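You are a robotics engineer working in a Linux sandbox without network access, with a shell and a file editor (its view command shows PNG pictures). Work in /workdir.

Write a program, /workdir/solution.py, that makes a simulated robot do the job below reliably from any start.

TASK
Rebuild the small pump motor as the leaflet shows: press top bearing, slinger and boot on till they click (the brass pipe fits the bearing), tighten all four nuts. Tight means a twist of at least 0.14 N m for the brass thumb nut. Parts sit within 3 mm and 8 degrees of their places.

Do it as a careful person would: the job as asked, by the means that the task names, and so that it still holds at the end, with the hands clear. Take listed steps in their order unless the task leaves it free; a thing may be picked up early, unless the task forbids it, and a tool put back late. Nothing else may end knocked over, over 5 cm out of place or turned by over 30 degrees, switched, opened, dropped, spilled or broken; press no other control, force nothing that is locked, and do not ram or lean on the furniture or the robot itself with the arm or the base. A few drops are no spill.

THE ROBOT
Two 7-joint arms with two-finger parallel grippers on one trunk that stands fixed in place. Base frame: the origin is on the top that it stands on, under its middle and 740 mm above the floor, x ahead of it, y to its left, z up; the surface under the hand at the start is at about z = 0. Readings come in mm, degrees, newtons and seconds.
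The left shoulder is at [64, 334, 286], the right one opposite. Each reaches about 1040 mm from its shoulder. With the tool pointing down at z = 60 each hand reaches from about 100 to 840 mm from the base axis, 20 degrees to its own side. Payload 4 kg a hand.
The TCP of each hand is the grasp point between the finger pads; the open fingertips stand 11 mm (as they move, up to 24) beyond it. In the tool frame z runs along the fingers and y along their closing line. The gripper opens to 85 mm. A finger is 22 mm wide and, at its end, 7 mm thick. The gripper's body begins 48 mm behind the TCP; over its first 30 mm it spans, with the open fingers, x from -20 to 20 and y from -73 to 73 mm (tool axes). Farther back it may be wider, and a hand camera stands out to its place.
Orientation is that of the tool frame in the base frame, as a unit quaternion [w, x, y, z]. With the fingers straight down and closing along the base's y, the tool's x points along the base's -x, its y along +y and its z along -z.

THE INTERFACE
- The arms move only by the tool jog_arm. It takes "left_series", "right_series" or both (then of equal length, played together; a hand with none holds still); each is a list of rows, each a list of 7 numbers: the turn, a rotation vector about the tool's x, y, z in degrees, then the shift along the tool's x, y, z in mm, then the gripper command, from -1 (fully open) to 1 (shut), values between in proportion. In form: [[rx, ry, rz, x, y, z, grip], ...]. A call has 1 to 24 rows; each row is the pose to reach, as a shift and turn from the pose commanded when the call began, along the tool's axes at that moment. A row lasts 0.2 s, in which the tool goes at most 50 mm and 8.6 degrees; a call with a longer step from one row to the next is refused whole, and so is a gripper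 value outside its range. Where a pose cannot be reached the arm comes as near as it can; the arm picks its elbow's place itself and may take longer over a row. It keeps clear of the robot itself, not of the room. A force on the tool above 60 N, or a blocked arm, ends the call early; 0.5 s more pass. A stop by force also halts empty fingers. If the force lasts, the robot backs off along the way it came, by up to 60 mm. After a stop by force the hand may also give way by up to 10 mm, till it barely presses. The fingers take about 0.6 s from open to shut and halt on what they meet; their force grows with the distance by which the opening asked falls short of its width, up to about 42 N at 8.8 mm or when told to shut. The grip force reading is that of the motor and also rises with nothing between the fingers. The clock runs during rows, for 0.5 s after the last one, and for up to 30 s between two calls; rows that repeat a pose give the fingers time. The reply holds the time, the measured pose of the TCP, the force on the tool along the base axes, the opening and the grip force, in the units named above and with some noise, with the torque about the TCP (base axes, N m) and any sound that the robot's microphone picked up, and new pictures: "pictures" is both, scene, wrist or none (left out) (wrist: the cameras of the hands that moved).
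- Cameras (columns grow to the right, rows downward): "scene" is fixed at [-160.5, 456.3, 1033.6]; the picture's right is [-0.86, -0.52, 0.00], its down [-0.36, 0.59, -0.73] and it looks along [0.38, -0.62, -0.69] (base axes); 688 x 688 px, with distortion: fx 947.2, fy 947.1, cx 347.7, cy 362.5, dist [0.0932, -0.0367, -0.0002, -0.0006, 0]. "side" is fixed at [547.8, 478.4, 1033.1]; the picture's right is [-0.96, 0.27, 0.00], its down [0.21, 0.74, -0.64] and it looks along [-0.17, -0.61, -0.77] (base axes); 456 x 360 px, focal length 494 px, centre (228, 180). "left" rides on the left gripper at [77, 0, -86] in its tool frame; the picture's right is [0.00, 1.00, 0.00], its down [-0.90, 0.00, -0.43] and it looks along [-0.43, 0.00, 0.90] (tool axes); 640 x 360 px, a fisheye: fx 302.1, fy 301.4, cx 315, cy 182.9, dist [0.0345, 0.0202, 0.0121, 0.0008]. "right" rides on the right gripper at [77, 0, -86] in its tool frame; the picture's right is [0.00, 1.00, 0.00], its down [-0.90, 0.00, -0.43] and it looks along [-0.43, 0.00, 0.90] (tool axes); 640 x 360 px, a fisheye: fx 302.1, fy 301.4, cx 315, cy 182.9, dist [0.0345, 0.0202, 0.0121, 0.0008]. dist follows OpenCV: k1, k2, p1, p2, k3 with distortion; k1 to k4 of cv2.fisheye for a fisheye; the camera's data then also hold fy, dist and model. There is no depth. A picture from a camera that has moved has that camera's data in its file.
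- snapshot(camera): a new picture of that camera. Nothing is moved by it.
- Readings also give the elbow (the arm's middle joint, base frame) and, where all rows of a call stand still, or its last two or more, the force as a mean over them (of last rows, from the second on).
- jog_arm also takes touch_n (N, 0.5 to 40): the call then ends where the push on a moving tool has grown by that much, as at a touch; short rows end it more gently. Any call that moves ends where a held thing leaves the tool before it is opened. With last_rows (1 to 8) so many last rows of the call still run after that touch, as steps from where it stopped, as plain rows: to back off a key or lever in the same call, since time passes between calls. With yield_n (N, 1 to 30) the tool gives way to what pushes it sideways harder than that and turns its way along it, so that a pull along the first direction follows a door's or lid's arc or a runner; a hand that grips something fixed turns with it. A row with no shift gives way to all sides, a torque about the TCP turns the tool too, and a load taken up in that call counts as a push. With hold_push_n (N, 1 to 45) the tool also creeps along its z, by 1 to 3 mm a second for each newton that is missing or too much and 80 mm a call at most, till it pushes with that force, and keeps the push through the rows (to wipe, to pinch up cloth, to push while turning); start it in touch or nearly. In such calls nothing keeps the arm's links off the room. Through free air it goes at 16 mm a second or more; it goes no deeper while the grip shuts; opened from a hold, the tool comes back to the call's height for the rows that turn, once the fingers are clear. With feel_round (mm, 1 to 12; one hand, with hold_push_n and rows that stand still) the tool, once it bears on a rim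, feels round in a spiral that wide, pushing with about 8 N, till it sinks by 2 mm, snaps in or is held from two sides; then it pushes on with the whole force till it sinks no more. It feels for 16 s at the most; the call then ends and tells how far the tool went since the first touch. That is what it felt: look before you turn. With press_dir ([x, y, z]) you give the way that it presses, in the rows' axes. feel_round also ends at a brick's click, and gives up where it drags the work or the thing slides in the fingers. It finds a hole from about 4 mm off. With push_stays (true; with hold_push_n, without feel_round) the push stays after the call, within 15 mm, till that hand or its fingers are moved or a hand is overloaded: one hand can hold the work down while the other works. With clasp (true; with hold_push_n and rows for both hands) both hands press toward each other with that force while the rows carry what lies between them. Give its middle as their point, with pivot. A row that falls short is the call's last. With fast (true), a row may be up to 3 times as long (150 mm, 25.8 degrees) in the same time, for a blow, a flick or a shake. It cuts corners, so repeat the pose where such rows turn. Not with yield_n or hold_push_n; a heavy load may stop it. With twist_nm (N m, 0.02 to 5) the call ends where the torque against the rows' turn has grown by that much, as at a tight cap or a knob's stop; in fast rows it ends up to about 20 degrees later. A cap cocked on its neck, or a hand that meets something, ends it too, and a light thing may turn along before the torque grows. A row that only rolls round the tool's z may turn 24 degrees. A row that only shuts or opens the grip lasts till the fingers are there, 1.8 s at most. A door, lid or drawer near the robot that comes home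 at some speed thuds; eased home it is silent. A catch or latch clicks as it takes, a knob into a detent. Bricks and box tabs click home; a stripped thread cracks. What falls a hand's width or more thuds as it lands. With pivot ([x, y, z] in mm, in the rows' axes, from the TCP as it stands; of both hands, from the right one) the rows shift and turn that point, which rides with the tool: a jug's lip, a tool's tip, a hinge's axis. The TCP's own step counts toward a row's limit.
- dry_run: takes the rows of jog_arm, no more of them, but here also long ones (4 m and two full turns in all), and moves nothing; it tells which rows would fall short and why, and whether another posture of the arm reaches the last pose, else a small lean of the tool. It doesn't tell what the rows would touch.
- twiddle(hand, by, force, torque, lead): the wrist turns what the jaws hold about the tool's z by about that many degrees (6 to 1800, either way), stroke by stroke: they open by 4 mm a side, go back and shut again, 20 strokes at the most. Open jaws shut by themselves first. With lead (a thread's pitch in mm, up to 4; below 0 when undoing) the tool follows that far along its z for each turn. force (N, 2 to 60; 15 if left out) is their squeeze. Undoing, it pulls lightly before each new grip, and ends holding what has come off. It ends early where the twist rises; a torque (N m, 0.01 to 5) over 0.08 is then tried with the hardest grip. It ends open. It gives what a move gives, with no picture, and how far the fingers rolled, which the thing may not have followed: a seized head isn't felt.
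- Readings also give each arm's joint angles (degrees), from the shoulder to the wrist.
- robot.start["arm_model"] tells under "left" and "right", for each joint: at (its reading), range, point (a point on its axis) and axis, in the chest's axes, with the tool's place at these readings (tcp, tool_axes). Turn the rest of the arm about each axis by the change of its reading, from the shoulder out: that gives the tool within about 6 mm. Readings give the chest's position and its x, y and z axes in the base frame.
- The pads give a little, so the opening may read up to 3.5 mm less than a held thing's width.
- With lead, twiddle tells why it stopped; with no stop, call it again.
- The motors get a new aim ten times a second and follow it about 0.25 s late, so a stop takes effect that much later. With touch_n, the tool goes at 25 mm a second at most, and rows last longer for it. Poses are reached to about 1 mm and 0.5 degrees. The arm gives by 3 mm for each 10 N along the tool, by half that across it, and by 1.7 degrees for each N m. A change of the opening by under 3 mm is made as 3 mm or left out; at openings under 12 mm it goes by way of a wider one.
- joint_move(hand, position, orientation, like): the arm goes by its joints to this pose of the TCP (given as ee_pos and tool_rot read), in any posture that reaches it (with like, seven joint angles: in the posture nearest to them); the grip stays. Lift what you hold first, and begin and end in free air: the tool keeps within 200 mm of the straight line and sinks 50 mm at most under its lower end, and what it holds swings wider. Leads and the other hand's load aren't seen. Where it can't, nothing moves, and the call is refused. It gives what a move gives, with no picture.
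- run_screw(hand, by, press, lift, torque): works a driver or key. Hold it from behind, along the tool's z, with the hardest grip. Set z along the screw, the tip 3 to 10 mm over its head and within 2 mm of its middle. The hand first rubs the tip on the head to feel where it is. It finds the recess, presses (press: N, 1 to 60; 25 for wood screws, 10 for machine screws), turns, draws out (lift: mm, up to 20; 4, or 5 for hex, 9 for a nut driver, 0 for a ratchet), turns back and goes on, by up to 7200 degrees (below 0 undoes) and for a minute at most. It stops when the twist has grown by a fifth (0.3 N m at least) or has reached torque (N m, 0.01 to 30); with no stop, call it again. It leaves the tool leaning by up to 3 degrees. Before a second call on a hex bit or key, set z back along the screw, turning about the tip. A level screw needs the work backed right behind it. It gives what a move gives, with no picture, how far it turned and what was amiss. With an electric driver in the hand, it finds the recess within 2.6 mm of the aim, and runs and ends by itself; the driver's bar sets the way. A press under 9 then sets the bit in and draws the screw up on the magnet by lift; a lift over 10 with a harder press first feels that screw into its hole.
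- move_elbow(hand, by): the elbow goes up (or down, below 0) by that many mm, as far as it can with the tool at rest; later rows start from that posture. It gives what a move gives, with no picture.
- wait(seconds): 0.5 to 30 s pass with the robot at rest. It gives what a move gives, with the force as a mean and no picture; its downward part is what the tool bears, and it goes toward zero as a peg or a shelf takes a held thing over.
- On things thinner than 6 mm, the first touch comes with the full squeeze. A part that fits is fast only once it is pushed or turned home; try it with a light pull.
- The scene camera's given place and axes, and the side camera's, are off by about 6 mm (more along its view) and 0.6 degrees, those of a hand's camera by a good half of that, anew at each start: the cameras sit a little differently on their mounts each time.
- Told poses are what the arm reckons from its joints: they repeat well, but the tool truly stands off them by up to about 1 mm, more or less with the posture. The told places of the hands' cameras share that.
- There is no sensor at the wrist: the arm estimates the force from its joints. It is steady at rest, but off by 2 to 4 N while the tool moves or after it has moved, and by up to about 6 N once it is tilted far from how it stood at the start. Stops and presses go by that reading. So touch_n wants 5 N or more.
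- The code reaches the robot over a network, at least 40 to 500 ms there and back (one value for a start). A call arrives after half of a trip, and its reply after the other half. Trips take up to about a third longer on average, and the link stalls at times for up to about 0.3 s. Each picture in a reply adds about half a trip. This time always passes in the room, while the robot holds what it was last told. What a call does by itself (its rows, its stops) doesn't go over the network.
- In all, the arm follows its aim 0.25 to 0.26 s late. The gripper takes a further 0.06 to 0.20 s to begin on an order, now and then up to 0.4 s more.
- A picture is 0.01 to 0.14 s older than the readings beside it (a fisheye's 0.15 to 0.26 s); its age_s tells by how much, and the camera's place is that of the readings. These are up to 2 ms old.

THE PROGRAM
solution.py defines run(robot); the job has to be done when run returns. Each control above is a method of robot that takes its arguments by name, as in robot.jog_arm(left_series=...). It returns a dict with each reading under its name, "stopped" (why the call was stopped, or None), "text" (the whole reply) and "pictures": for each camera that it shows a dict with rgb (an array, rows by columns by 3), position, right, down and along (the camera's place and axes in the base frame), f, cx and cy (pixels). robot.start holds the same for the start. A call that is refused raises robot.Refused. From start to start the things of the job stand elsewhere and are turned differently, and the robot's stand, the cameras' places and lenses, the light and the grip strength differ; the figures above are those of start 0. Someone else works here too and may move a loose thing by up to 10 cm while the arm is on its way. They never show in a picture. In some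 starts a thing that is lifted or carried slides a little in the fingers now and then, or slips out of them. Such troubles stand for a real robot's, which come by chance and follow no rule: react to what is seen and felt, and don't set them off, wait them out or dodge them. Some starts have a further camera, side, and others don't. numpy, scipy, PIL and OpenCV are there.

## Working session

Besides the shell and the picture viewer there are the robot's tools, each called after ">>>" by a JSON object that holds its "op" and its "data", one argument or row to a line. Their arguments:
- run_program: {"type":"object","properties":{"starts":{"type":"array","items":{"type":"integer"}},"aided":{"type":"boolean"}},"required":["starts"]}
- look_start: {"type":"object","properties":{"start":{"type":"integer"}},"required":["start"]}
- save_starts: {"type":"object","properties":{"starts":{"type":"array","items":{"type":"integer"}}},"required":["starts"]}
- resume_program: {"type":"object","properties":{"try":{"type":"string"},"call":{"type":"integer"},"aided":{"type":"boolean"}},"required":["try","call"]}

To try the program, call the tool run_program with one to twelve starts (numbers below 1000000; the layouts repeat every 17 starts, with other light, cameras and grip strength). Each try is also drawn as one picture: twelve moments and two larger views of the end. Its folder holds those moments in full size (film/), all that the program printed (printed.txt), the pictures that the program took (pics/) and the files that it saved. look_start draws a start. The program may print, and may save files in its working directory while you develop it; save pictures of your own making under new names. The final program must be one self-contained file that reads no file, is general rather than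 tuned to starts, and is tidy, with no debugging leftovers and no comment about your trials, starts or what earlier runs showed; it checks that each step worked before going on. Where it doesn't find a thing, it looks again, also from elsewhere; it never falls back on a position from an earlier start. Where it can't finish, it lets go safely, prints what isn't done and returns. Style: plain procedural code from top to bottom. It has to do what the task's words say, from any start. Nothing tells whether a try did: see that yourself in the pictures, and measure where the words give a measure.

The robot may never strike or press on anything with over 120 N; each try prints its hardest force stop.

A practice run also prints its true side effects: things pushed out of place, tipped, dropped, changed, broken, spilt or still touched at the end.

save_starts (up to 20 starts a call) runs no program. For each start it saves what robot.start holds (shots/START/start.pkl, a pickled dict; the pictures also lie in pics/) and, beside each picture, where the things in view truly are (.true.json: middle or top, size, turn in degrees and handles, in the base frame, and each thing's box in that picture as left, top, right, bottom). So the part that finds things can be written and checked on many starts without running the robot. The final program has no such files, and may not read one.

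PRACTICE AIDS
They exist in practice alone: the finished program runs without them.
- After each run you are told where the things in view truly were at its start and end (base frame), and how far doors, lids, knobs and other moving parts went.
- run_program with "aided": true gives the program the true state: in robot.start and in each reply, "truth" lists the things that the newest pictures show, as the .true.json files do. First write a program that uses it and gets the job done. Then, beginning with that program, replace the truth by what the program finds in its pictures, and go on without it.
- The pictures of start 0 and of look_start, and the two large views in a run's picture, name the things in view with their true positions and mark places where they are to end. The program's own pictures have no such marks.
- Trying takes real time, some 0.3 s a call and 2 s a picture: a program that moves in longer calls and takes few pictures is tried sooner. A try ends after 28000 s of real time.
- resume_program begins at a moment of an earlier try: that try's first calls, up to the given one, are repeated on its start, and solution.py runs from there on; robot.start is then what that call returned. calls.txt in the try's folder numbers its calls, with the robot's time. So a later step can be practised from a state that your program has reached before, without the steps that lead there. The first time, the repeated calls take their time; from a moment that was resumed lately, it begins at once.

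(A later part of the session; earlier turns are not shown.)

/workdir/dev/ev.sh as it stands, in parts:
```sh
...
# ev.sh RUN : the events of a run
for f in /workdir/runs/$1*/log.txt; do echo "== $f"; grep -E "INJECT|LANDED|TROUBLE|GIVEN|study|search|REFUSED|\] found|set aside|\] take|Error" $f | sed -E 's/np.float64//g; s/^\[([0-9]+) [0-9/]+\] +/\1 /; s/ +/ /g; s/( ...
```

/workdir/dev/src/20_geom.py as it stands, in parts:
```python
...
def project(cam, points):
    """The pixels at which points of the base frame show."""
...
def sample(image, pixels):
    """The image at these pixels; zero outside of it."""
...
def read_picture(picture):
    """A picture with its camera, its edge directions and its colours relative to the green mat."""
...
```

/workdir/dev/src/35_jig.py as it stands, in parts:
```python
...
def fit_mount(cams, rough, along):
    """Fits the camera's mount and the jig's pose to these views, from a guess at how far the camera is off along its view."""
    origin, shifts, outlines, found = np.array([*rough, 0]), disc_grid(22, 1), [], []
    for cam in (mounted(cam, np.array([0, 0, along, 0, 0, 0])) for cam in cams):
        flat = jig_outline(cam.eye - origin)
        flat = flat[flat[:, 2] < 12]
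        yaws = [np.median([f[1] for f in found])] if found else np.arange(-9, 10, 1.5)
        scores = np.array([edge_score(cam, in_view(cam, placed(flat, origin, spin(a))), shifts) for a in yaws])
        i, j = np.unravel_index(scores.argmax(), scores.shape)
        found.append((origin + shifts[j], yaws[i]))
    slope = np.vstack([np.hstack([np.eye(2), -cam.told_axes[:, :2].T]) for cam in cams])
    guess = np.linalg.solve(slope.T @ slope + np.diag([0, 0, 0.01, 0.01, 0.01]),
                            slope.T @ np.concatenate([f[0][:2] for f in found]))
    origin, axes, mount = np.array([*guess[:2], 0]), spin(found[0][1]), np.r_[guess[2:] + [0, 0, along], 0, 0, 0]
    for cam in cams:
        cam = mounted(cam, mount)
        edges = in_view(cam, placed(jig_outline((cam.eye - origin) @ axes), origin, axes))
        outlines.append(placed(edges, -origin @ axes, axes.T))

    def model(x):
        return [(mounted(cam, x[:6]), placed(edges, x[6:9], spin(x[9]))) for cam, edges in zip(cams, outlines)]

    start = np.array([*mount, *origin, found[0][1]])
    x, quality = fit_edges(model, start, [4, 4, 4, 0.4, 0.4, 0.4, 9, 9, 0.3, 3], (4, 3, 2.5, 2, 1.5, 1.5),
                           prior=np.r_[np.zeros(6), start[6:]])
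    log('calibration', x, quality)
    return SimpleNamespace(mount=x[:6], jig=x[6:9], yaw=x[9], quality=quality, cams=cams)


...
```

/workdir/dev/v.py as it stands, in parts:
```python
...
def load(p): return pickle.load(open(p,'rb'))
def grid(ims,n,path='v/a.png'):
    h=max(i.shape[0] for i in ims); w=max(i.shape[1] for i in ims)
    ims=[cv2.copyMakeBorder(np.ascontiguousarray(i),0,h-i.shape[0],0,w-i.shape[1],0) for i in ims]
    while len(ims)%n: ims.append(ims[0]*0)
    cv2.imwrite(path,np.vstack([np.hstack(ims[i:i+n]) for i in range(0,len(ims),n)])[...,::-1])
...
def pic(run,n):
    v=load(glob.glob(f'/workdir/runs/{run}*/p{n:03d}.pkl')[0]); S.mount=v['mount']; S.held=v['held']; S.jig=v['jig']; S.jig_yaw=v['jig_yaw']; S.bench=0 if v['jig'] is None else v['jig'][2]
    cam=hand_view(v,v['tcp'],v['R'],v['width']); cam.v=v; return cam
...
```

```bash
cd /workdir; export OMP_NUM_THREADS=1; for d in runs/037_*; do echo "$d: $(grep -E 'calibration|rough' $d/log.txt | cut -d']' -f2- | sed -E 's/calibration//; s/ +/ /g' | head -n 9 | tr '\n' ';' | cut -c1-620)"; grep "\] found" $d/log.txt | sed 's/np.float64//g' | python3 -c "
import sys,re
for l in sys.stdin:
    ps=re.findall(r\"\('(\w+)', \[[^]]*\], \(([\d.]+)\)\",l); print('     ',l.split('] ')[1][:14],sorted(ps,key=lambda p:float(p[1]))[:3])"; done; cat > dev/t76.py <<'E'
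exec(open('dev/v.py').read())
grid([pic('037_start219',n).rgb for n in (1,2,3,4)],2)
E
python3 dev/t76.py
```

```text
runs/037_start219:  rough jig 322.0 60.0 648.68; [ -0.3 -2. -4.9 -0.9 0. 0. 340.4 69.1 -0. -2. ] 0.2; [ 0.7 -3.4 3. 0.2 0.4 0.2 342.3 67.4 0. -0.2] 0.17; [ 8.8 7.1 -3.3 -0.6 0. 0.1 330.3 61.3 -0. -0.6] 0.2; [ -2.1 -2.9 6.8 -0.1 -0.3 -0.2 341.8 66.5 0. -0.3] 0.17; [ 6.1 2.6 -13.2 -0.1 -0. 0.1 328.5 60.3 -0.1 -1.5] 0.2; [-10.9 -5. 15.5 -0.3 0.2 -0. 327.2 74.7 0.1 -0.9] 0.19; [ 3. 1.6 -20.1 -0.3 -0.1 0. 333.2 63. -0.1 -1.8] 0.22; rough jig 313.0 60.0 501.95;
runs/037_start300:  rough jig 379.0 -231.0 1382.85; [ 0.8 4.5 -1. -0.1 -0.1 -0. 380.3 -231.2 -0. 0.1] 0.82;
      found 20 of 20 [('slinger', '0.3'), ('bearing', '0.32'), ('fan', '0.33')]
runs/037_start301:  rough jig 388.0 -237.0 1277.4; [ 0.5 -2.8 7.4 0. 0.2 0.1 380. -231.7 0. 0.2] 0.73;
      found 20 of 20 [('sleeve', '0.24'), ('spring', '0.26'), ('bell', '0.32')]
runs/037_start302:  rough jig 331.0 69.0 1666.24; [ 0. -1.2 0.3 0.1 -0.3 -0.1 329.8 66.8 0. -0.1] 0.78;
      found 20 of 20 [('fan', '0.21'), ('bearing', '0.3'), ('bell', '0.31')]
runs/037_start303:  rough jig 334.0 -279.0 1305.18; [ -1.5 -0.4 -1. -0.3 0.2 0.1 328.9 -282.4 -0. -0.1] 0.75;
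      found 20 of 20 [('bearing', '0.17'), ('capacitor', '0.26'), ('bell', '0.28')]
      found 20 of 20 [('bearing', '0.21'), ('capacitor', '0.27'), ('bell', '0.28')]
runs/037_start304:  rough jig 331.0 -279.0 1584.32; [ 0.7 0.2 4.9 0.3 -0.3 -0.1 330.2 -282.4 0. -0.4] 0.83;
      found 20 of 20 [('capacitor', '0.27'), ('rotor', '0.29'), ('nut', '0.29')]
runs/037_start305:  rough jig 382.0 -231.0 1757.52; [ 0.3 -0.8 2.3 -0.3 -0.1 -0.1 380.2 -232.8 0. 0.3] 0.74;
      found 20 of 20 [('rotor', '0.25'), ('bell', '0.27'), ('nut', '0.27')]
runs/037_start306:  rough jig 388.0 -234.0 1463.5; [ 0.6 -1.1 -0.1 -0.3 -0.2 -0.1 378.7 -231.5 0. -0.1] 0.82;
      found 20 of 20 [('boot', '0.34'), ('capacitor', '0.36'), ('bell', '0.37')]
runs/037_start307:  rough jig 382.0 -228.0 1890.05; [ -4.4 0.5 -0.8 -0.1 -0.3 -0.2 379. -232.5 0. -0. ] 0.77;
      found 20 of 20 [('slinger', '0.27'), ('rotor', '0.28'), ('spring', '0.3')]
runs/037_start308:  rough jig 388.0 -234.0 1444.92; [ -0.8 -1.2 -2.5 0.1 -0.1 -0.1 379.5 -232.7 -0. 0.1] 0.81;
      found 20 of 20 [('bell', '0.32'), ('fan', '0.34'), ('capacitor', '0.36')]
runs/037_start309:  rough jig 385.0 66.0 1718.55; [ 2.5 -0.1 -4. 0. -0.4 -0.1 381.1 68.7 -0. -0.4] 0.74;
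      found 20 of 20 [('bell', '0.24'), ('fan', '0.26'), ('rotor', '0.3')]
runs/037_start310:  rough jig 382.0 -228.0 1693.8; [ -0.7 2.1 0.9 -0. -0.2 -0.1 380.7 -232.3 -0. -0.1] 0.8;
      found 20 of 20 [('capacitor', '0.31'), ('rotor', '0.32'), ('slinger', '0.33')]
```

View /workdir/v/a.png

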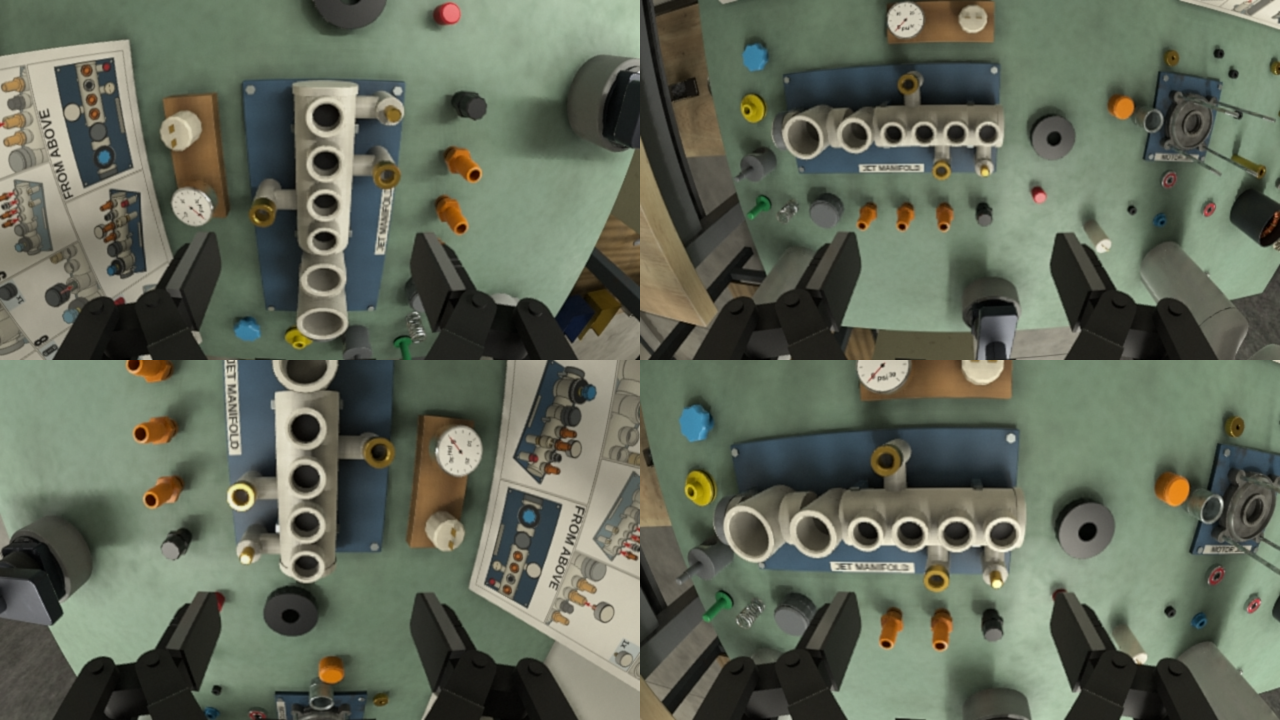

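>>> {"op": "save_starts", "data": {
  "starts": [219,400,401,402,403,404,405,406,407,408,409,410,411,412,413,414,415,416,417,418]
}}

```text
shots/219: start.pkl, pics/000_scene.true.json, pics/000_right.true.json, pics/000_left.true.json, pics/000_side.true.json
shots/400: start.pkl, pics/000_scene.true.json, pics/000_right.true.json, pics/000_left.true.json, pics/000_side.true.json
shots/401: start.pkl, pics/000_scene.true.json, pics/000_right.true.json, pics/000_left.true.json, pics/000_side.true.json
shots/402: start.pkl, pics/000_scene.true.json, pics/000_right.true.json, pics/000_left.true.json, pics/000_side.true.json
shots/403: start.pkl, pics/000_scene.true.json, pics/000_right.true.json, pics/000_left.true.json, pics/000_side.true.json
shots/404: start.pkl, pics/000_scene.true.json, pics/000_right.true.json, pics/000_left.true.json, pics/000_side.true.json
shots/405: start.pkl, pics/000_scene.true.json, pics/000_right.true.json, pics/000_left.true.json, pics/000_side.true.json
shots/406: start.pkl, pics/000_scene.true.json, pics/000_right.true.json, pics/000_left.true.json, pics/000_side.true.json
shots/407: start.pkl, pics/000_scene.true.json, pics/000_right.true.json, pics/000_left.true.json, pics/000_side.true.json
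shots/408: start.pkl, pics/000_scene.true.json, pics/000_right.true.json, pics/000_left.true.json, pics/000_side.true.json
shots/409: start.pkl, pics/000_scene.true.json, pics/000_right.true.json, pics/000_left.true.json, pics/000_side.true.json
shots/410: start.pkl, pics/000_scene.true.json, pics/000_right.true.json, pics/000_left.true.json, pics/000_side.true.json
shots/411: start.pkl, pics/000_scene.true.json, pics/000_right.true.json, pics/000_left.true.json, pics/000_side.true.json
shots/412: start.pkl, pics/000_scene.true.json, pics/000_right.true.json, pics/000_left.true.json, pics/000_side.true.json
shots/413: start.pkl, pics/000_scene.true.json, pics/000_right.true.json, pics/000_left.true.json, pics/000_side.true.json
shots/414: start.pkl, pics/000_scene.true.json, pics/000_right.true.json, pics/000_left.true.json, pics/000_side.true.json
shots/415: start.pkl, pics/000_scene.true.json, pics/000_right.true.json, pics/000_left.true.json, pics/000_side.true.json
shots/416: start.pkl, pics/000_scene.true.json, pics/000_right.true.json, pics/000_left.true.json, pics/000_side.true.json
shots/417: start.pkl, pics/000_scene.true.json, pics/000_right.true.json, pics/000_left.true.json, pics/000_side.true.json
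shots/418: start.pkl, pics/000_scene.true.json, pics/000_right.true.json, pics/000_left.true.json, pics/000_side.true.json
```

```bash
cd /workdir; export OMP_NUM_THREADS=1; sed -n '/^def read_picture/,$p' dev/src/20_geom.py; grep -E "rough" runs/037_start219/log.txt; cat > dev/t77.py <<'E'
exec(open('dev/v.py').read())
QUIET=True
def scoremap(cams):
    x, y = np.meshgrid(np.arange(100, 700, 3.), np.arange(-600, 400, 3.), indexing='ij')
    a, b = np.meshgrid(np.arange(-90, 91, 3.), np.arange(-90, 91, 3.))
    r, m = np.hypot(a, b), np.maximum(abs(a), abs(b))
    score = 0
    for cam in cams:
        pixels = project(cam, np.dstack([x, y, 0 * x + 8]))
        tone, seen = sample(cam.tone, pixels), sample(cam.clear, pixels)
        blue = seen * (tone[..., 2] > 0.25) * (tone[..., 2] - tone[..., 1] > 0.35)
        green = seen * (np.abs(tone[..., 1:]).max(2) < 0.1)
        score = score + cv2.filter2D(blue, -1, ((m < 60) & (r > 44)) * 1. - (r < 38) - (m > 70))
        score = score + cv2.filter2D(green, -1, (m > 70) * 0.15 - (m < 60) * 0.5)
    return x,y,score
for d in sorted(glob.glob('shots/*'),key=lambda d:int(d[6:])):
    st=load(d+'/start.pkl'); cams=[read_picture(p) for p in st['pictures'].values()]
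    x,y,s=scoremap(cams); b=np.unravel_index(s.argmax(),s.shape); far=np.hypot(x-x[b],y-y[b])>120; b2=np.unravel_index((s*far).argmax(),s.shape)
    print(d,int(d[6:])%17,len(cams),(x[b],y[b],round(s[b])),(x[b2],y[b2],round(s[b2])))
st=load('shots/219/start.pkl'); cams=[read_picture(p) for p in st['pictures'].values()]
ims=[]
for c in cams:
    t=c.tone; ims+=[c.rgb,np.uint8(255*np.dstack([0*t[...,0],np.abs(t[..., 1:]).max(2) < 0.1,(t[..., 2] > 0.25) * (t[..., 2] - t[..., 1] > 0.35)]))]
grid([cv2.resize(i,None,fx=.6,fy=.6) for i in ims],4)
E
python3 dev/t77.py | sed 's/np.float64//g'
```

```text
def read_picture(picture):
    """A picture with its camera, its edge directions and its colours relative to the green mat."""
    u, _, vt = np.linalg.svd(np.array([picture['right'], picture['down'], picture['along']], float))
    cam = SimpleNamespace(
        told_eye=np.array(picture['position'], float), told_axes=u @ vt,
        focal=np.array([picture['f'], picture.get('fy', picture['f'])]),
        centre=np.array([picture['cx'], picture['cy']]), dist=picture.get('dist', [0] * 5),
        fisheye=picture.get('model') == 'fisheye',
        screens=[], likes={}, image=cv2.GaussianBlur(np.asarray(picture['rgb'], np.float32), (0, 0), 0.6))
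    cam.rgb = picture['rgb']  #DBG
    cam.clear = np.zeros(cam.image.shape[:2], np.float32)
    cam.clear[3:-3, 3:-3] = 1
    logs = np.log(cam.image + 4)
    cam.image = np.sqrt(128 * cam.image + 500) * 2
    cam.image += cv2.GaussianBlur(cam.image - cam.image.mean(2, keepdims=True), (0, 0), 0.7) * 1.5
    dx, dy = (cv2.Sobel(cam.image, -1, a, 1 - a, scale=1 / 8) for a in (1, 0))
    cam.tensor = np.dstack([(dx * dx).sum(2), (dx * dy).sum(2), (dy * dy).sum(2)])
    tone = np.dstack([logs[..., 1], logs[..., 0] - logs[..., 1], logs[..., 2] - logs[..., 1]])
    some = tone[::3, ::3].reshape(-1, 3)
    green = some[(some[:, 1] + some[:, 2] < -0.2) & (some[:, 1:].max(1) < -0.02) & (some[:, 0] > 3.8)]
    mat = np.median(green, 0) if len(green) > 200 else np.float32([4.9, -0.16, -0.14])
    cam.tone = np.clip(tone - mat, np.float32([-9, -9, -1.1]), np.float32([9, 1.4, 9]))
    green = np.float32(np.hypot(*cv2.split(cv2.GaussianBlur(cam.tone, (0, 0), 1))[1:]) < 0.07)
    shade, weight = (cv2.GaussianBlur(image, (0, 0), 14) for image in (green * cam.tone[..., 0], green))
    cam.tone[..., 0] -= np.minimum(0.8 * shade / (weight + 0.1), 0)
    return mounted(cam, np.zeros(6))

[0 0/0] rough jig 322.0 60.0 648.68
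[12 0/53] rough jig 313.0 60.0 501.95
[23 0/103] rough jig 313.0 204.0 828.25
[34 0/143] rough jig 313.0 204.0 1046.11
shots/0 0 4 ((385.0), (-231.0), 1632) ((367.0), (111.0), 822)
shots/1 1 4 ((382.0), (-231.0), 1533) ((367.0), (117.0), 492)
shots/2 2 4 ((382.0), (-231.0), 1473) ((373.0), (120.0), 540)
shots/3 3 4 ((382.0), (66.0), 1780) ((364.0), (399.0), 1009)
shots/4 4 4 ((382.0), (-234.0), 2063) ((367.0), (108.0), 955)
shots/5 5 4 ((382.0), (-228.0), 1612) ((364.0), (105.0), 679)
shots/6 6 4 ((385.0), (-228.0), 1461) ((370.0), (117.0), 705)
shots/7 7 4 ((382.0), (-228.0), 1393) ((367.0), (111.0), 918)
shots/8 8 4 ((331.0), (-285.0), 1473) ((316.0), (63.0), 835)
shots/9 9 4 ((385.0), (72.0), 1954) ((364.0), (399.0), 684)
shots/10 10 4 ((385.0), (-228.0), 1557) ((367.0), (108.0), 810)
shots/11 11 4 ((385.0), (-228.0), 1490) ((373.0), (261.0), 550)
shots/12 12 4 ((379.0), (-231.0), 1610) ((373.0), (108.0), 609)
shots/13 13 4 ((334.0), (69.0), 1127) ((316.0), (399.0), 1004)
shots/14 14 4 ((334.0), (-282.0), 1382) ((316.0), (66.0), 827)
shots/15 15 4 ((325.0), (-282.0), 1460) ((313.0), (63.0), 980)
shots/16 16 4 ((382.0), (-228.0), 1486) ((367.0), (114.0), 870)
shots/219 15 4 ((322.0), (60.0), 649) ((331.0), (-282.0), 618)
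shots/400 9 4 ((382.0), (69.0), 1975) ((364.0), (399.0), 654)
shots/401 10 4 ((385.0), (-234.0), 1701) ((367.0), (111.0), 592)
shots/402 11 4 ((376.0), (-231.0), 1521) ((358.0), (273.0), 562)
shots/403 12 4 ((382.0), (-225.0), 1057) ((370.0), (117.0), 736)
shots/404 13 4 ((334.0), (63.0), 1427) ((316.0), (399.0), 842)
shots/405 14 4 ((334.0), (-285.0), 846) ((316.0), (63.0), 747)
shots/406 15 4 ((334.0), (-285.0), 1199) ((322.0), (48.0), 638)
shots/407 16 4 ((385.0), (-234.0), 1655) ((367.0), (114.0), 876)
shots/408 0 4 ((382.0), (-228.0), 1635) ((364.0), (114.0), 801)
shots/409 1 4 ((385.0), (-228.0), 1635) ((370.0), (111.0), 478)
shots/410 2 4 ((385.0), (-234.0), 1357) ((370.0), (114.0), 774)
shots/411 3 4 ((379.0), (72.0), 1925) ((364.0), (399.0), 574)
shots/412 4 4 ((385.0), (-231.0), 1790) ((367.0), (111.0), 717)
shots/413 5 4 ((382.0), (-234.0), 1547) ((370.0), (114.0), 922)
shots/414 6 4 ((385.0), (-237.0), 1229) ((376.0), (108.0), 690)
shots/415 7 4 ((382.0), (-225.0), 1535) ((370.0), (114.0), 846)
shots/416 8 4 ((334.0), (-279.0), 1418) ((316.0), (60.0), 600)
shots/417 9 4 ((388.0), (66.0), 2046) ((373.0), (399.0), 997)
shots/418 10 4 ((376.0), (-225.0), 1355) ((367.0), (279.0), 769)
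```

View /workdir/v/a.png

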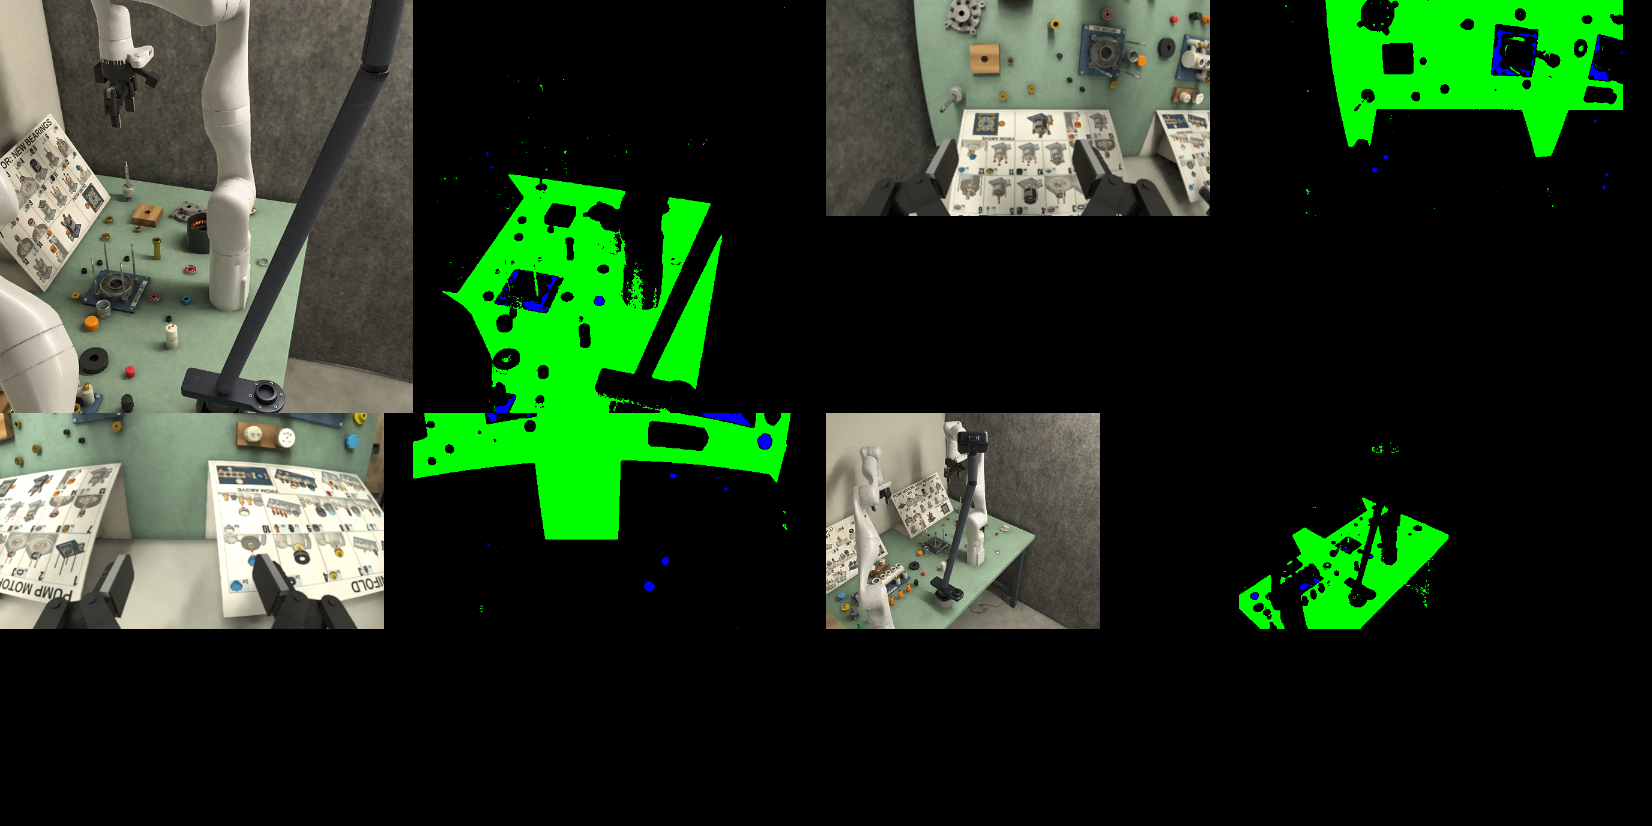

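```bash
cd /workdir/dev; cat src/35_jig.py; cat t77.py
```

```text
# ---------------------------------------------------------------- the jig

def jig_outline(eye):
    """The edges of the bare jig that show from the eye, in the jig's frame."""
    edges = [segment((x, -45, 8), (x, 45, 8), 24) for x in (-64.1, -52.5)]
    edges += [circle(0, 0, 26.9, 15.25), circle(0, 0, 26.9, 19.6)]
    if eye[0] < 65:
        edges.append(segment((65.1, -58, 8), (65.1, 58, 8), 24))
    for side in (1, -1):
        edges.append(segment((-64, 45.1 * side, 8), (-52.5, 45.1 * side, 8), 5))
        edges += [circle(58 * end, 54 * side, 11.1, 3.85, 10) for end in (1, -1)]
        if eye[1] * side < 62:
            edges.append(segment((-60, 61.8 * side, 8), (60, 61.8 * side, 8), 24))
    edges += [stud_outline(x, y, 70, eye) for x, y in STUDS]
    return np.vstack(edges)


def stud_outline(x, y, foot, eye):
    tip = circle(x, y, STUD_TOP, 2.35, 16)
    away = (tip[:, :2] - [x, y]) @ unit(bearing_of([x, y] - eye[:2])) > 0.3
    return np.vstack([tip[away], flanks(x, y, 2.35, foot, STUD_TOP - 1, eye)])


def rough_jig(cams):
    """Looks for a blue square with a grey middle in green surroundings. Returns its place or None."""
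    x, y = np.meshgrid(np.arange(100, 700, 3.), np.arange(-600, 400, 3.), indexing='ij')
    a, b = np.meshgrid(np.arange(-90, 91, 3.), np.arange(-90, 91, 3.))
    r, m = np.hypot(a, b), np.maximum(abs(a), abs(b))
    score = 0
    for cam in cams:
        pixels = project(cam, np.dstack([x, y, 0 * x + 8]))
        tone, seen = sample(cam.tone, pixels), sample(cam.clear, pixels)
        blue = seen * (tone[..., 2] > 0.25) * (tone[..., 2] - tone[..., 1] > 0.35)
        green = seen * (np.abs(tone[..., 1:]).max(2) < 0.1)
        score = score + cv2.filter2D(blue, -1, ((m < 60) & (r > 44)) * 1. - (r < 38) - (m > 70))
        score = score + cv2.filter2D(green, -1, (m > 70) * 0.15 - (m < 60) * 0.5)
    best = np.unravel_index(score.argmax(), score.shape)
    log('rough jig', x[best], y[best], score[best])
    return np.array([x[best], y[best]]) if score[best] > 500 else None


def fit_mount(cams, rough, along):
    """Fits the camera's mount and the jig's pose to these views, from a guess at how far the camera is off along its view."""
    origin, shifts, outlines, found = np.array([*rough, 0]), disc_grid(22, 1), [], []
    for cam in (mounted(cam, np.array([0, 0, along, 0, 0, 0])) for cam in cams):
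        flat = jig_outline(cam.eye - origin)
        flat = flat[flat[:, 2] < 12]
        yaws = [np.median([f[1] for f in found])] if found else np.arange(-9, 10, 1.5)
        scores = np.array([edge_score(cam, in_view(cam, placed(flat, origin, spin(a))), shifts) for a in yaws])
        i, j = np.unravel_index(scores.argmax(), scores.shape)
        found.append((origin + shifts[j], yaws[i]))
    slope = np.vstack([np.hstack([np.eye(2), -cam.told_axes[:, :2].T]) for cam in cams])
    guess = np.linalg.solve(slope.T @ slope + np.diag([0, 0, 0.01, 0.01, 0.01]),
                            slope.T @ np.concatenate([f[0][:2] for f in found]))
    origin, axes, mount = np.array([*guess[:2], 0]), spin(found[0][1]), np.r_[guess[2:] + [0, 0, along], 0, 0, 0]
    for cam in cams:
        cam = mounted(cam, mount)
        edges = in_view(cam, placed(jig_outline((cam.eye - origin) @ axes), origin, axes))
        outlines.append(placed(edges, -origin @ axes, axes.T))

    def model(x):
        return [(mounted(cam, x[:6]), placed(edges, x[6:9], spin(x[9]))) for cam, edges in zip(cams, outlines)]

    start = np.array([*mount, *origin, found[0][1]])
    x, quality = fit_edges(model, start, [4, 4, 4, 0.4, 0.4, 0.4, 9, 9, 0.3, 3], (4, 3, 2.5, 2, 1.5, 1.5),
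                           prior=np.r_[np.zeros(6), start[6:]])
    log('calibration', x, quality)
    return SimpleNamespace(mount=x[:6], jig=x[6:9], yaw=x[9], quality=quality, cams=cams)


def calibrate(cams, rough):
    """The best fit of the camera's mount and the jig's pose."""
    fits = []
    for along in (0, 6, -6, 12, -12, 18, -18):
        if not any(fit.quality > 0.72 for fit in fits):
            fits.append(fit_mount(cams, rough, along))
    return max(fits, key=lambda fit: fit.quality)

exec(open('dev/v.py').read())
QUIET=True
def scoremap(cams):
    x, y = np.meshgrid(np.arange(100, 700, 3.), np.arange(-600, 400, 3.), indexing='ij')
    a, b = np.meshgrid(np.arange(-90, 91, 3.), np.arange(-90, 91, 3.))
    r, m = np.hypot(a, b), np.maximum(abs(a), abs(b))
    score = 0
    for cam in cams:
        pixels = project(cam, np.dstack([x, y, 0 * x + 8]))
        tone, seen = sample(cam.tone, pixels), sample(cam.clear, pixels)
        blue = seen * (tone[..., 2] > 0.25) * (tone[..., 2] - tone[..., 1] > 0.35)
        green = seen * (np.abs(tone[..., 1:]).max(2) < 0.1)
        score = score + cv2.filter2D(blue, -1, ((m < 60) & (r > 44)) * 1. - (r < 38) - (m > 70))
        score = score + cv2.filter2D(green, -1, (m > 70) * 0.15 - (m < 60) * 0.5)
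    return x,y,score
for d in sorted(glob.glob('shots/*'),key=lambda d:int(d[6:])):
    st=load(d+'/start.pkl'); cams=[read_picture(p) for p in st['pictures'].values()]
    x,y,s=scoremap(cams); b=np.unravel_index(s.argmax(),s.shape); far=np.hypot(x-x[b],y-y[b])>120; b2=np.unravel_index((s*far).argmax(),s.shape)
    print(d,int(d[6:])%17,len(cams),(x[b],y[b],round(s[b])),(x[b2],y[b2],round(s[b2])))
st=load('shots/219/start.pkl'); cams=[read_picture(p) for p in st['pictures'].values()]
ims=[]
for c in cams:
    t=c.tone; ims+=[c.rgb,np.uint8(255*np.dstack([0*t[...,0],np.abs(t[..., 1:]).max(2) < 0.1,(t[..., 2] > 0.25) * (t[..., 2] - t[..., 1] > 0.35)]))]
grid([cv2.resize(i,None,fx=.6,fy=.6) for i in ims],4)
```

```bash
cd /workdir/dev; cat src/55_survey.py
```

```text
# ---------------------------------------------------------------- looking the bench over

# Rounds of views: the hand's height and heading, and its places relative to the jig.
SURVEYS = [
    (300, 0, [(60, 30), (60, -150), (60, -330), (-130, -330), (-250, -350), (-130, -150), (-130, 30), (-220, 90)]),
    (260, -90, [(-250, 200), (-80, 200), (90, 170), (90, -60), (-60, -60), (-200, -20), (-60, -230), (90, -250), (-200, -300)]),
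]


def park_left():
    """Swings the left hand round its shoulder, out of the right one's way."""
    tcp, axes = tool('left')
    shoulder = S.base * [1, -1]
    side, reach = bearing_of(tcp[:2] - shoulder), np.linalg.norm(tcp[:2] - shoulder)
    way = [[*(shoulder + (reach + (310 - reach) * t) * unit(side + (30 - side) * t)), tcp[2] + (380 - tcp[2]) * t]
           for t in np.linspace(0, 1, 21)[1:]]
    call('jog_arm', left_series=[[0, 0, 0, *((p - tcp) @ axes).tolist(), -1] for p in way], fast=True, pictures='none')


def view_from(pose):
    """Takes a picture from high over the bench, or returns None where the arm can't go there."""
    pose = np.array(pose, float)
    q = posture(pose)
    if q is None or S.heights is not None and hand_gap(free_room(), pose[:3], tool_axes(*pose[3:]), 85) < 8:
        return None
    with contextlib.suppress(NoWay):
        if S.heights is None:
            joint_move(pose, q)
        else:
            travel(pose)
        return look(pose, width=85)


def find_jig():
    """Finds the jig, and learns from views of it how the hand's camera sits on its mount."""
    rough = rough_jig([read_picture(picture) for picture in S.reply['pictures'].values()])
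    park_left()
    cams, fits = [], []
    for y in (None, -250, 0, -450):
        if any(fit.quality > 0.65 for fit in fits):
            break
        if y is not None:
            cams += filter(None, [view_from([380, y, 380, 0, 0])])
            rough = rough_jig(cams + [read_picture(call('snapshot', camera='scene')['pictures']['scene'])])
        if rough is not None:
            first = 90 if S.reply['right_joint angles'][6] > 0 else -90
            views = [view_from([*rough, z, heading, 0]) for heading, z in ((first, 180), (0, 290), (-first, 180), (0, 180))]
            views = [cam for cam in views if cam]
            if len(views) > 2:
                fits.append(calibrate(views, rough))
    best = max(fits, key=lambda fit: fit.quality, default=None)
    if best is None or best.quality < 0.45:
        raise Trouble('the jig was not found')
    S.mount, S.jig, S.jig_yaw, S.bench = best.mount, best.jig, best.yaw, best.jig[2]
    return [mounted(cam, S.mount) for cam in best.cams]


def wanted():
    """The kinds of all the parts that should be on the bench."""
    return [kind for kind in SHAPES for _ in range(COUNTS.get(kind, 1) - S.fitted.count(kind))]


def missing():
    """The kinds of the parts that should be on the bench but are not known to be there."""
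    return list((Counter(wanted()) - Counter(p.kind for p in S.loose)).elements())


def is_built_in(part):
    """Whether a match is merely a part that has been fitted, or the rim of the capacitor's cup."""
    return is_among(part, S.seated) or part.kind == 'spring' and np.linalg.norm(part.xy - on_jig(*CUP)[:2]) < 12


def study(kind, xy, floor=0):
    """Looks at the place of a part from close by and from three sides. Returns how the part rests there, or None."""
    room, sights, cams, sides, size = free_room(), free_room(floor=floor), [], [], max(height_of(kind), 2 * radius_of(kind))
    for z in 50 + 0.8 * size + np.array([0, 40, 90, 150]):
        views = [(side, side + turn) for side in range(0, 360, 20) for turn in (90, -90)]
        for side, heading in sorted(views, key=lambda v: abs(wrap(v[1] - here()[3]))):
            pose = np.array([*(xy + 0.75 * (z + 86) * unit(side) - 40 * unit(heading)), floor + z, heading, 0])
            sight = np.linspace([*xy, floor + 10], pose[:3] + [*(77 * unit(heading)), 86], 40)
            sight = sight[(sight[:, 2] > floor + size) & (np.linalg.norm(sight[:, :2] - xy, axis=1) > size / 2 + 12)]
            if (len(cams) < 3 and all(abs(wrap(side - other)) > 70 for other in sides)
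                    and gap(sights, sight, 0) > 3
                    and hand_gap(room, pose[:3], tool_axes(heading, 0), 85) > 15 and reachable(pose)):
                cams += filter(None, [view_from(pose)])
                sides.append(side)
    part = cams and make_out(screened(cams) if floor else cams, kind, xy, floor)
    log('study', kind, xy, floor, len(cams), cams and [(o.xy.round(1).tolist(), round(o.tilt), round(o.yaw), round(o.floor), round(o.sure, 2), round(o.merit, 2)) for o in S.options if o is part or frame_of(o)[1][:, 2] @ frame_of(part)[1][:, 2] < 0.8][:3])
    return part if cams and part.merit > (0.75 if len(cams) > 1 else 1.2) and not is_built_in(part) else None


def bare_ground(cams):
    """The cells of the map that show the mat or hold a loose part."""
    ground = map_ground()
    bare = np.float32(colour_map(cams, 'mat', ground + [0, 0, 6])[1] > 0.5) * (ground[..., 0] < S.jig[0] + 190)
    for xy, radius, height in itertools.chain(*map(footprint, S.loose)):
        draw_disc(bare, xy, radius + 5 + height / 3, 1)
    return cv2.erode(bare * (S.heights == 0), np.ones((3, 3)))


def main_colour(kind):
    return [tube[4] for tube in SHAPES[kind] if tube[4]][-1]


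def guesses_on_bench(cams, kind, hints):
    """How a part that has strayed may rest at these places, and where the bench used to be bare and is now covered."""
    ground, radius = map_ground(), radius_of(kind)
    like, _, covered = colour_map(cams, main_colour(kind), ground + [0, 0, min(radius, height_of(kind), 12)])
    new = S.bare * covered ** 3 * (0.4 + like)
    for xy, reach, _ in itertools.chain(*map(footprint, S.loose)):
        draw_disc(new, xy, reach + 4, 0)
    spots = peaks_of(ring_mean(new, 0, max(radius, height_of(kind) / 4)), ground, radius + 5, 4)
    hints = hints + [xy for xy in spots if all(np.linalg.norm(xy - other) > radius for other in hints)]
    S.dbg = ring_mean(new, 0, max(radius, height_of(kind) / 4)), spots  #DBG
    return [make_out(best_views(cams, kind, xy, 3), kind, xy) for xy in hints]


def guesses_on_jig(cams, kind):
    """How a part that has strayed may rest where the jig or the motor can bear it, and something has its colour."""
    ground, radius, cams, spots = jig_ground(), radius_of(kind), screened(cams), []
    heights = motor_heights(ground)
    for floor in np.unique(heights)[1:]:
        borne = (ring_mean(np.float32(heights == floor), 0, radius) > 0.01) & (cv2.erode(heights, np.ones((5, 5))) <= floor)
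        like = colour_map(cams, main_colour(kind), ground + [0, 0, floor + min(radius, height_of(kind) / 2)])[0]
        score = borne * (ring_mean(like, 0, radius) - ring_mean(like, radius + 2, radius + 8))
        places = peaks_of(score, ground, radius, 3)
        if kind == 'spring':
            places = [xy for xy in ground[5::10, 5::10, :2][borne[5::10, 5::10]]]
        spots += [match(best_views(cams, kind, xy, 3, floor), resting(kind, xy, floor=floor), radius, 1, 0.2) for xy in places]
    kept = []
    for spot in sorted(spots, key=lambda p: -p.sure):
        if len(kept) < 4 and not is_among(spot, kept) and not is_built_in(spot):
            kept.append(spot)
    guesses = [make_out(best_views(cams, kind, p.xy, 3, p.floor), kind, p.xy, p.floor) for p in kept]
    return [p for p in guesses if not is_built_in(p)]


def best_of(parts):
    return max(parts, key=promise, default=None)


def is_certain(part):
    return part is not None and promise(part) > 2


def verify(guesses, tried, seen):
    """Studies the likeliest new guesses at a part's pose from close by, until what has been seen holds a certain one."""
    guesses = sorted((p for p in guesses if promise(p) > 0.4 and not is_among(p, tried)), key=promise, reverse=True)
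    log('search', [(g.kind[:3], g.xy.round().tolist(), round(g.tilt), round(g.floor), round(g.sure, 2), round(g.merit, 2)) for g in guesses])
    for guess in guesses[:3]:
        if not is_certain(best_of(seen)) and not is_among(guess, tried):
            tried.append(guess)
            seen += filter(None, [study(guess.kind, guess.xy, guess.floor)])


def threaded_bearing():
    """The bearing that has slipped onto the shaft of the rotor as it stands on the bench, or None."""
    rotor = next((p for p in S.loose if p.kind == 'rotor' and not p.tilt and not p.floor), None)
    pose = hand_pose_over(rotor) if rotor else None
    if pose is not None:
        grip(45)
        for floor in (BEARING_SEAT, 53):
            if inspect('bearing', (rotor.xy - S.jig[:2]) @ spin(S.jig_yaw)[:2, :2], floor, pose[3]):
                return resting('bearing', rotor.xy, floor=floor, tight=floor == BEARING_SEAT)
    return None


def search(cams, kind, hints, notes, last):
    """Looks for a part that has strayed. Returns it if it is certain; the last search also takes a doubtful one."""
    tried, seen = notes.setdefault(kind, ([], []))
    seen[:] = [p for p in seen if not is_among(p, S.loose, any_kind=True)]
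    verify(guesses_on_bench(cams, kind, hints), tried, seen)
    if not is_certain(best_of(seen)):
        with contextlib.suppress(NoWay):
            threaded = kind == 'bearing' and threaded_bearing()
            if threaded:
                return threaded
        verify(guesses_on_jig(cams, kind), tried, seen)
    for part in seen:
        part.doubtful = not is_certain(part)
    return best_of([part for part in seen if last or not part.doubtful])


def is_unmoved(cams, part, newcomers):
    """Whether a part seems to be where it was. A low one is left till it is needed, unless its like has turned up elsewhere."""
    if is_among(part, S.let_down):
        return False
    if part.floor or height_of(part.kind) < 15 and not any(p.kind == part.kind for p in newcomers):
        return True
    return match(best_views(cams, part.kind, part.xy), part, 4).sure > 0.18


def survey(cams):
    """Finds the parts and maps what else is on the bench. Where one is missing, it looks again from elsewhere.

    Later on, a part that isn't where it was may have fallen, so it is searched for in any pose.
    """
    known, studied, notes = S.loose, [], {}
    for z, heading, spots in SURVEYS:
        for xy in S.jig[:2] + spots:
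            if np.linalg.norm(xy - S.base) > 200:
                cams += filter(None, [view_from([*xy, z, heading, 0])])
        if not cams:
            continue
        S.loose = found = find_parts(cams, wanted())
        log('found', len(S.loose), 'of', len(wanted()), [(p.kind, p.xy.round().tolist(), round(p.sure, 2)) for p in S.loose])
        if S.bare is not None:
            newcomers = [p for p in found if p.sure > 0.25 and not is_among(p, known, any_kind=True)]
            S.loose = studied + [p for p in known if not is_among(p, studied) and is_unmoved(cams, p, newcomers)]
            map_bench(cams)
            for kind in sorted(missing(), key=lambda kind: -radius_of(kind) * height_of(kind)):
                hints = [p.xy for p in found + known if p.kind == kind and not p.floor and not is_among(p, S.loose)]
                part = search(cams, kind, hints, notes, last=spots is SURVEYS[-1][2])
                if part:
                    print('The %s %s at (%.0f, %.0f), %.0f mm over the bench and tilted by %.0f degrees.'
                          % (kind, 'may be' if part.doubtful else 'is', *part.xy, part.floor, part.tilt))
                    studied.append(part)
                    S.loose.append(part)
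        map_bench(cams)
        if not missing() and (S.bare is not None or min(p.sure for p in found) > 0.2):
            break
    if S.bare is None:
        S.bare = bare_ground(cams)
    for part in S.loose:
        if part.kind == 'stator' and not part.tilt:
            part.yaw = nameplate(cams, part.xy)[0]
```

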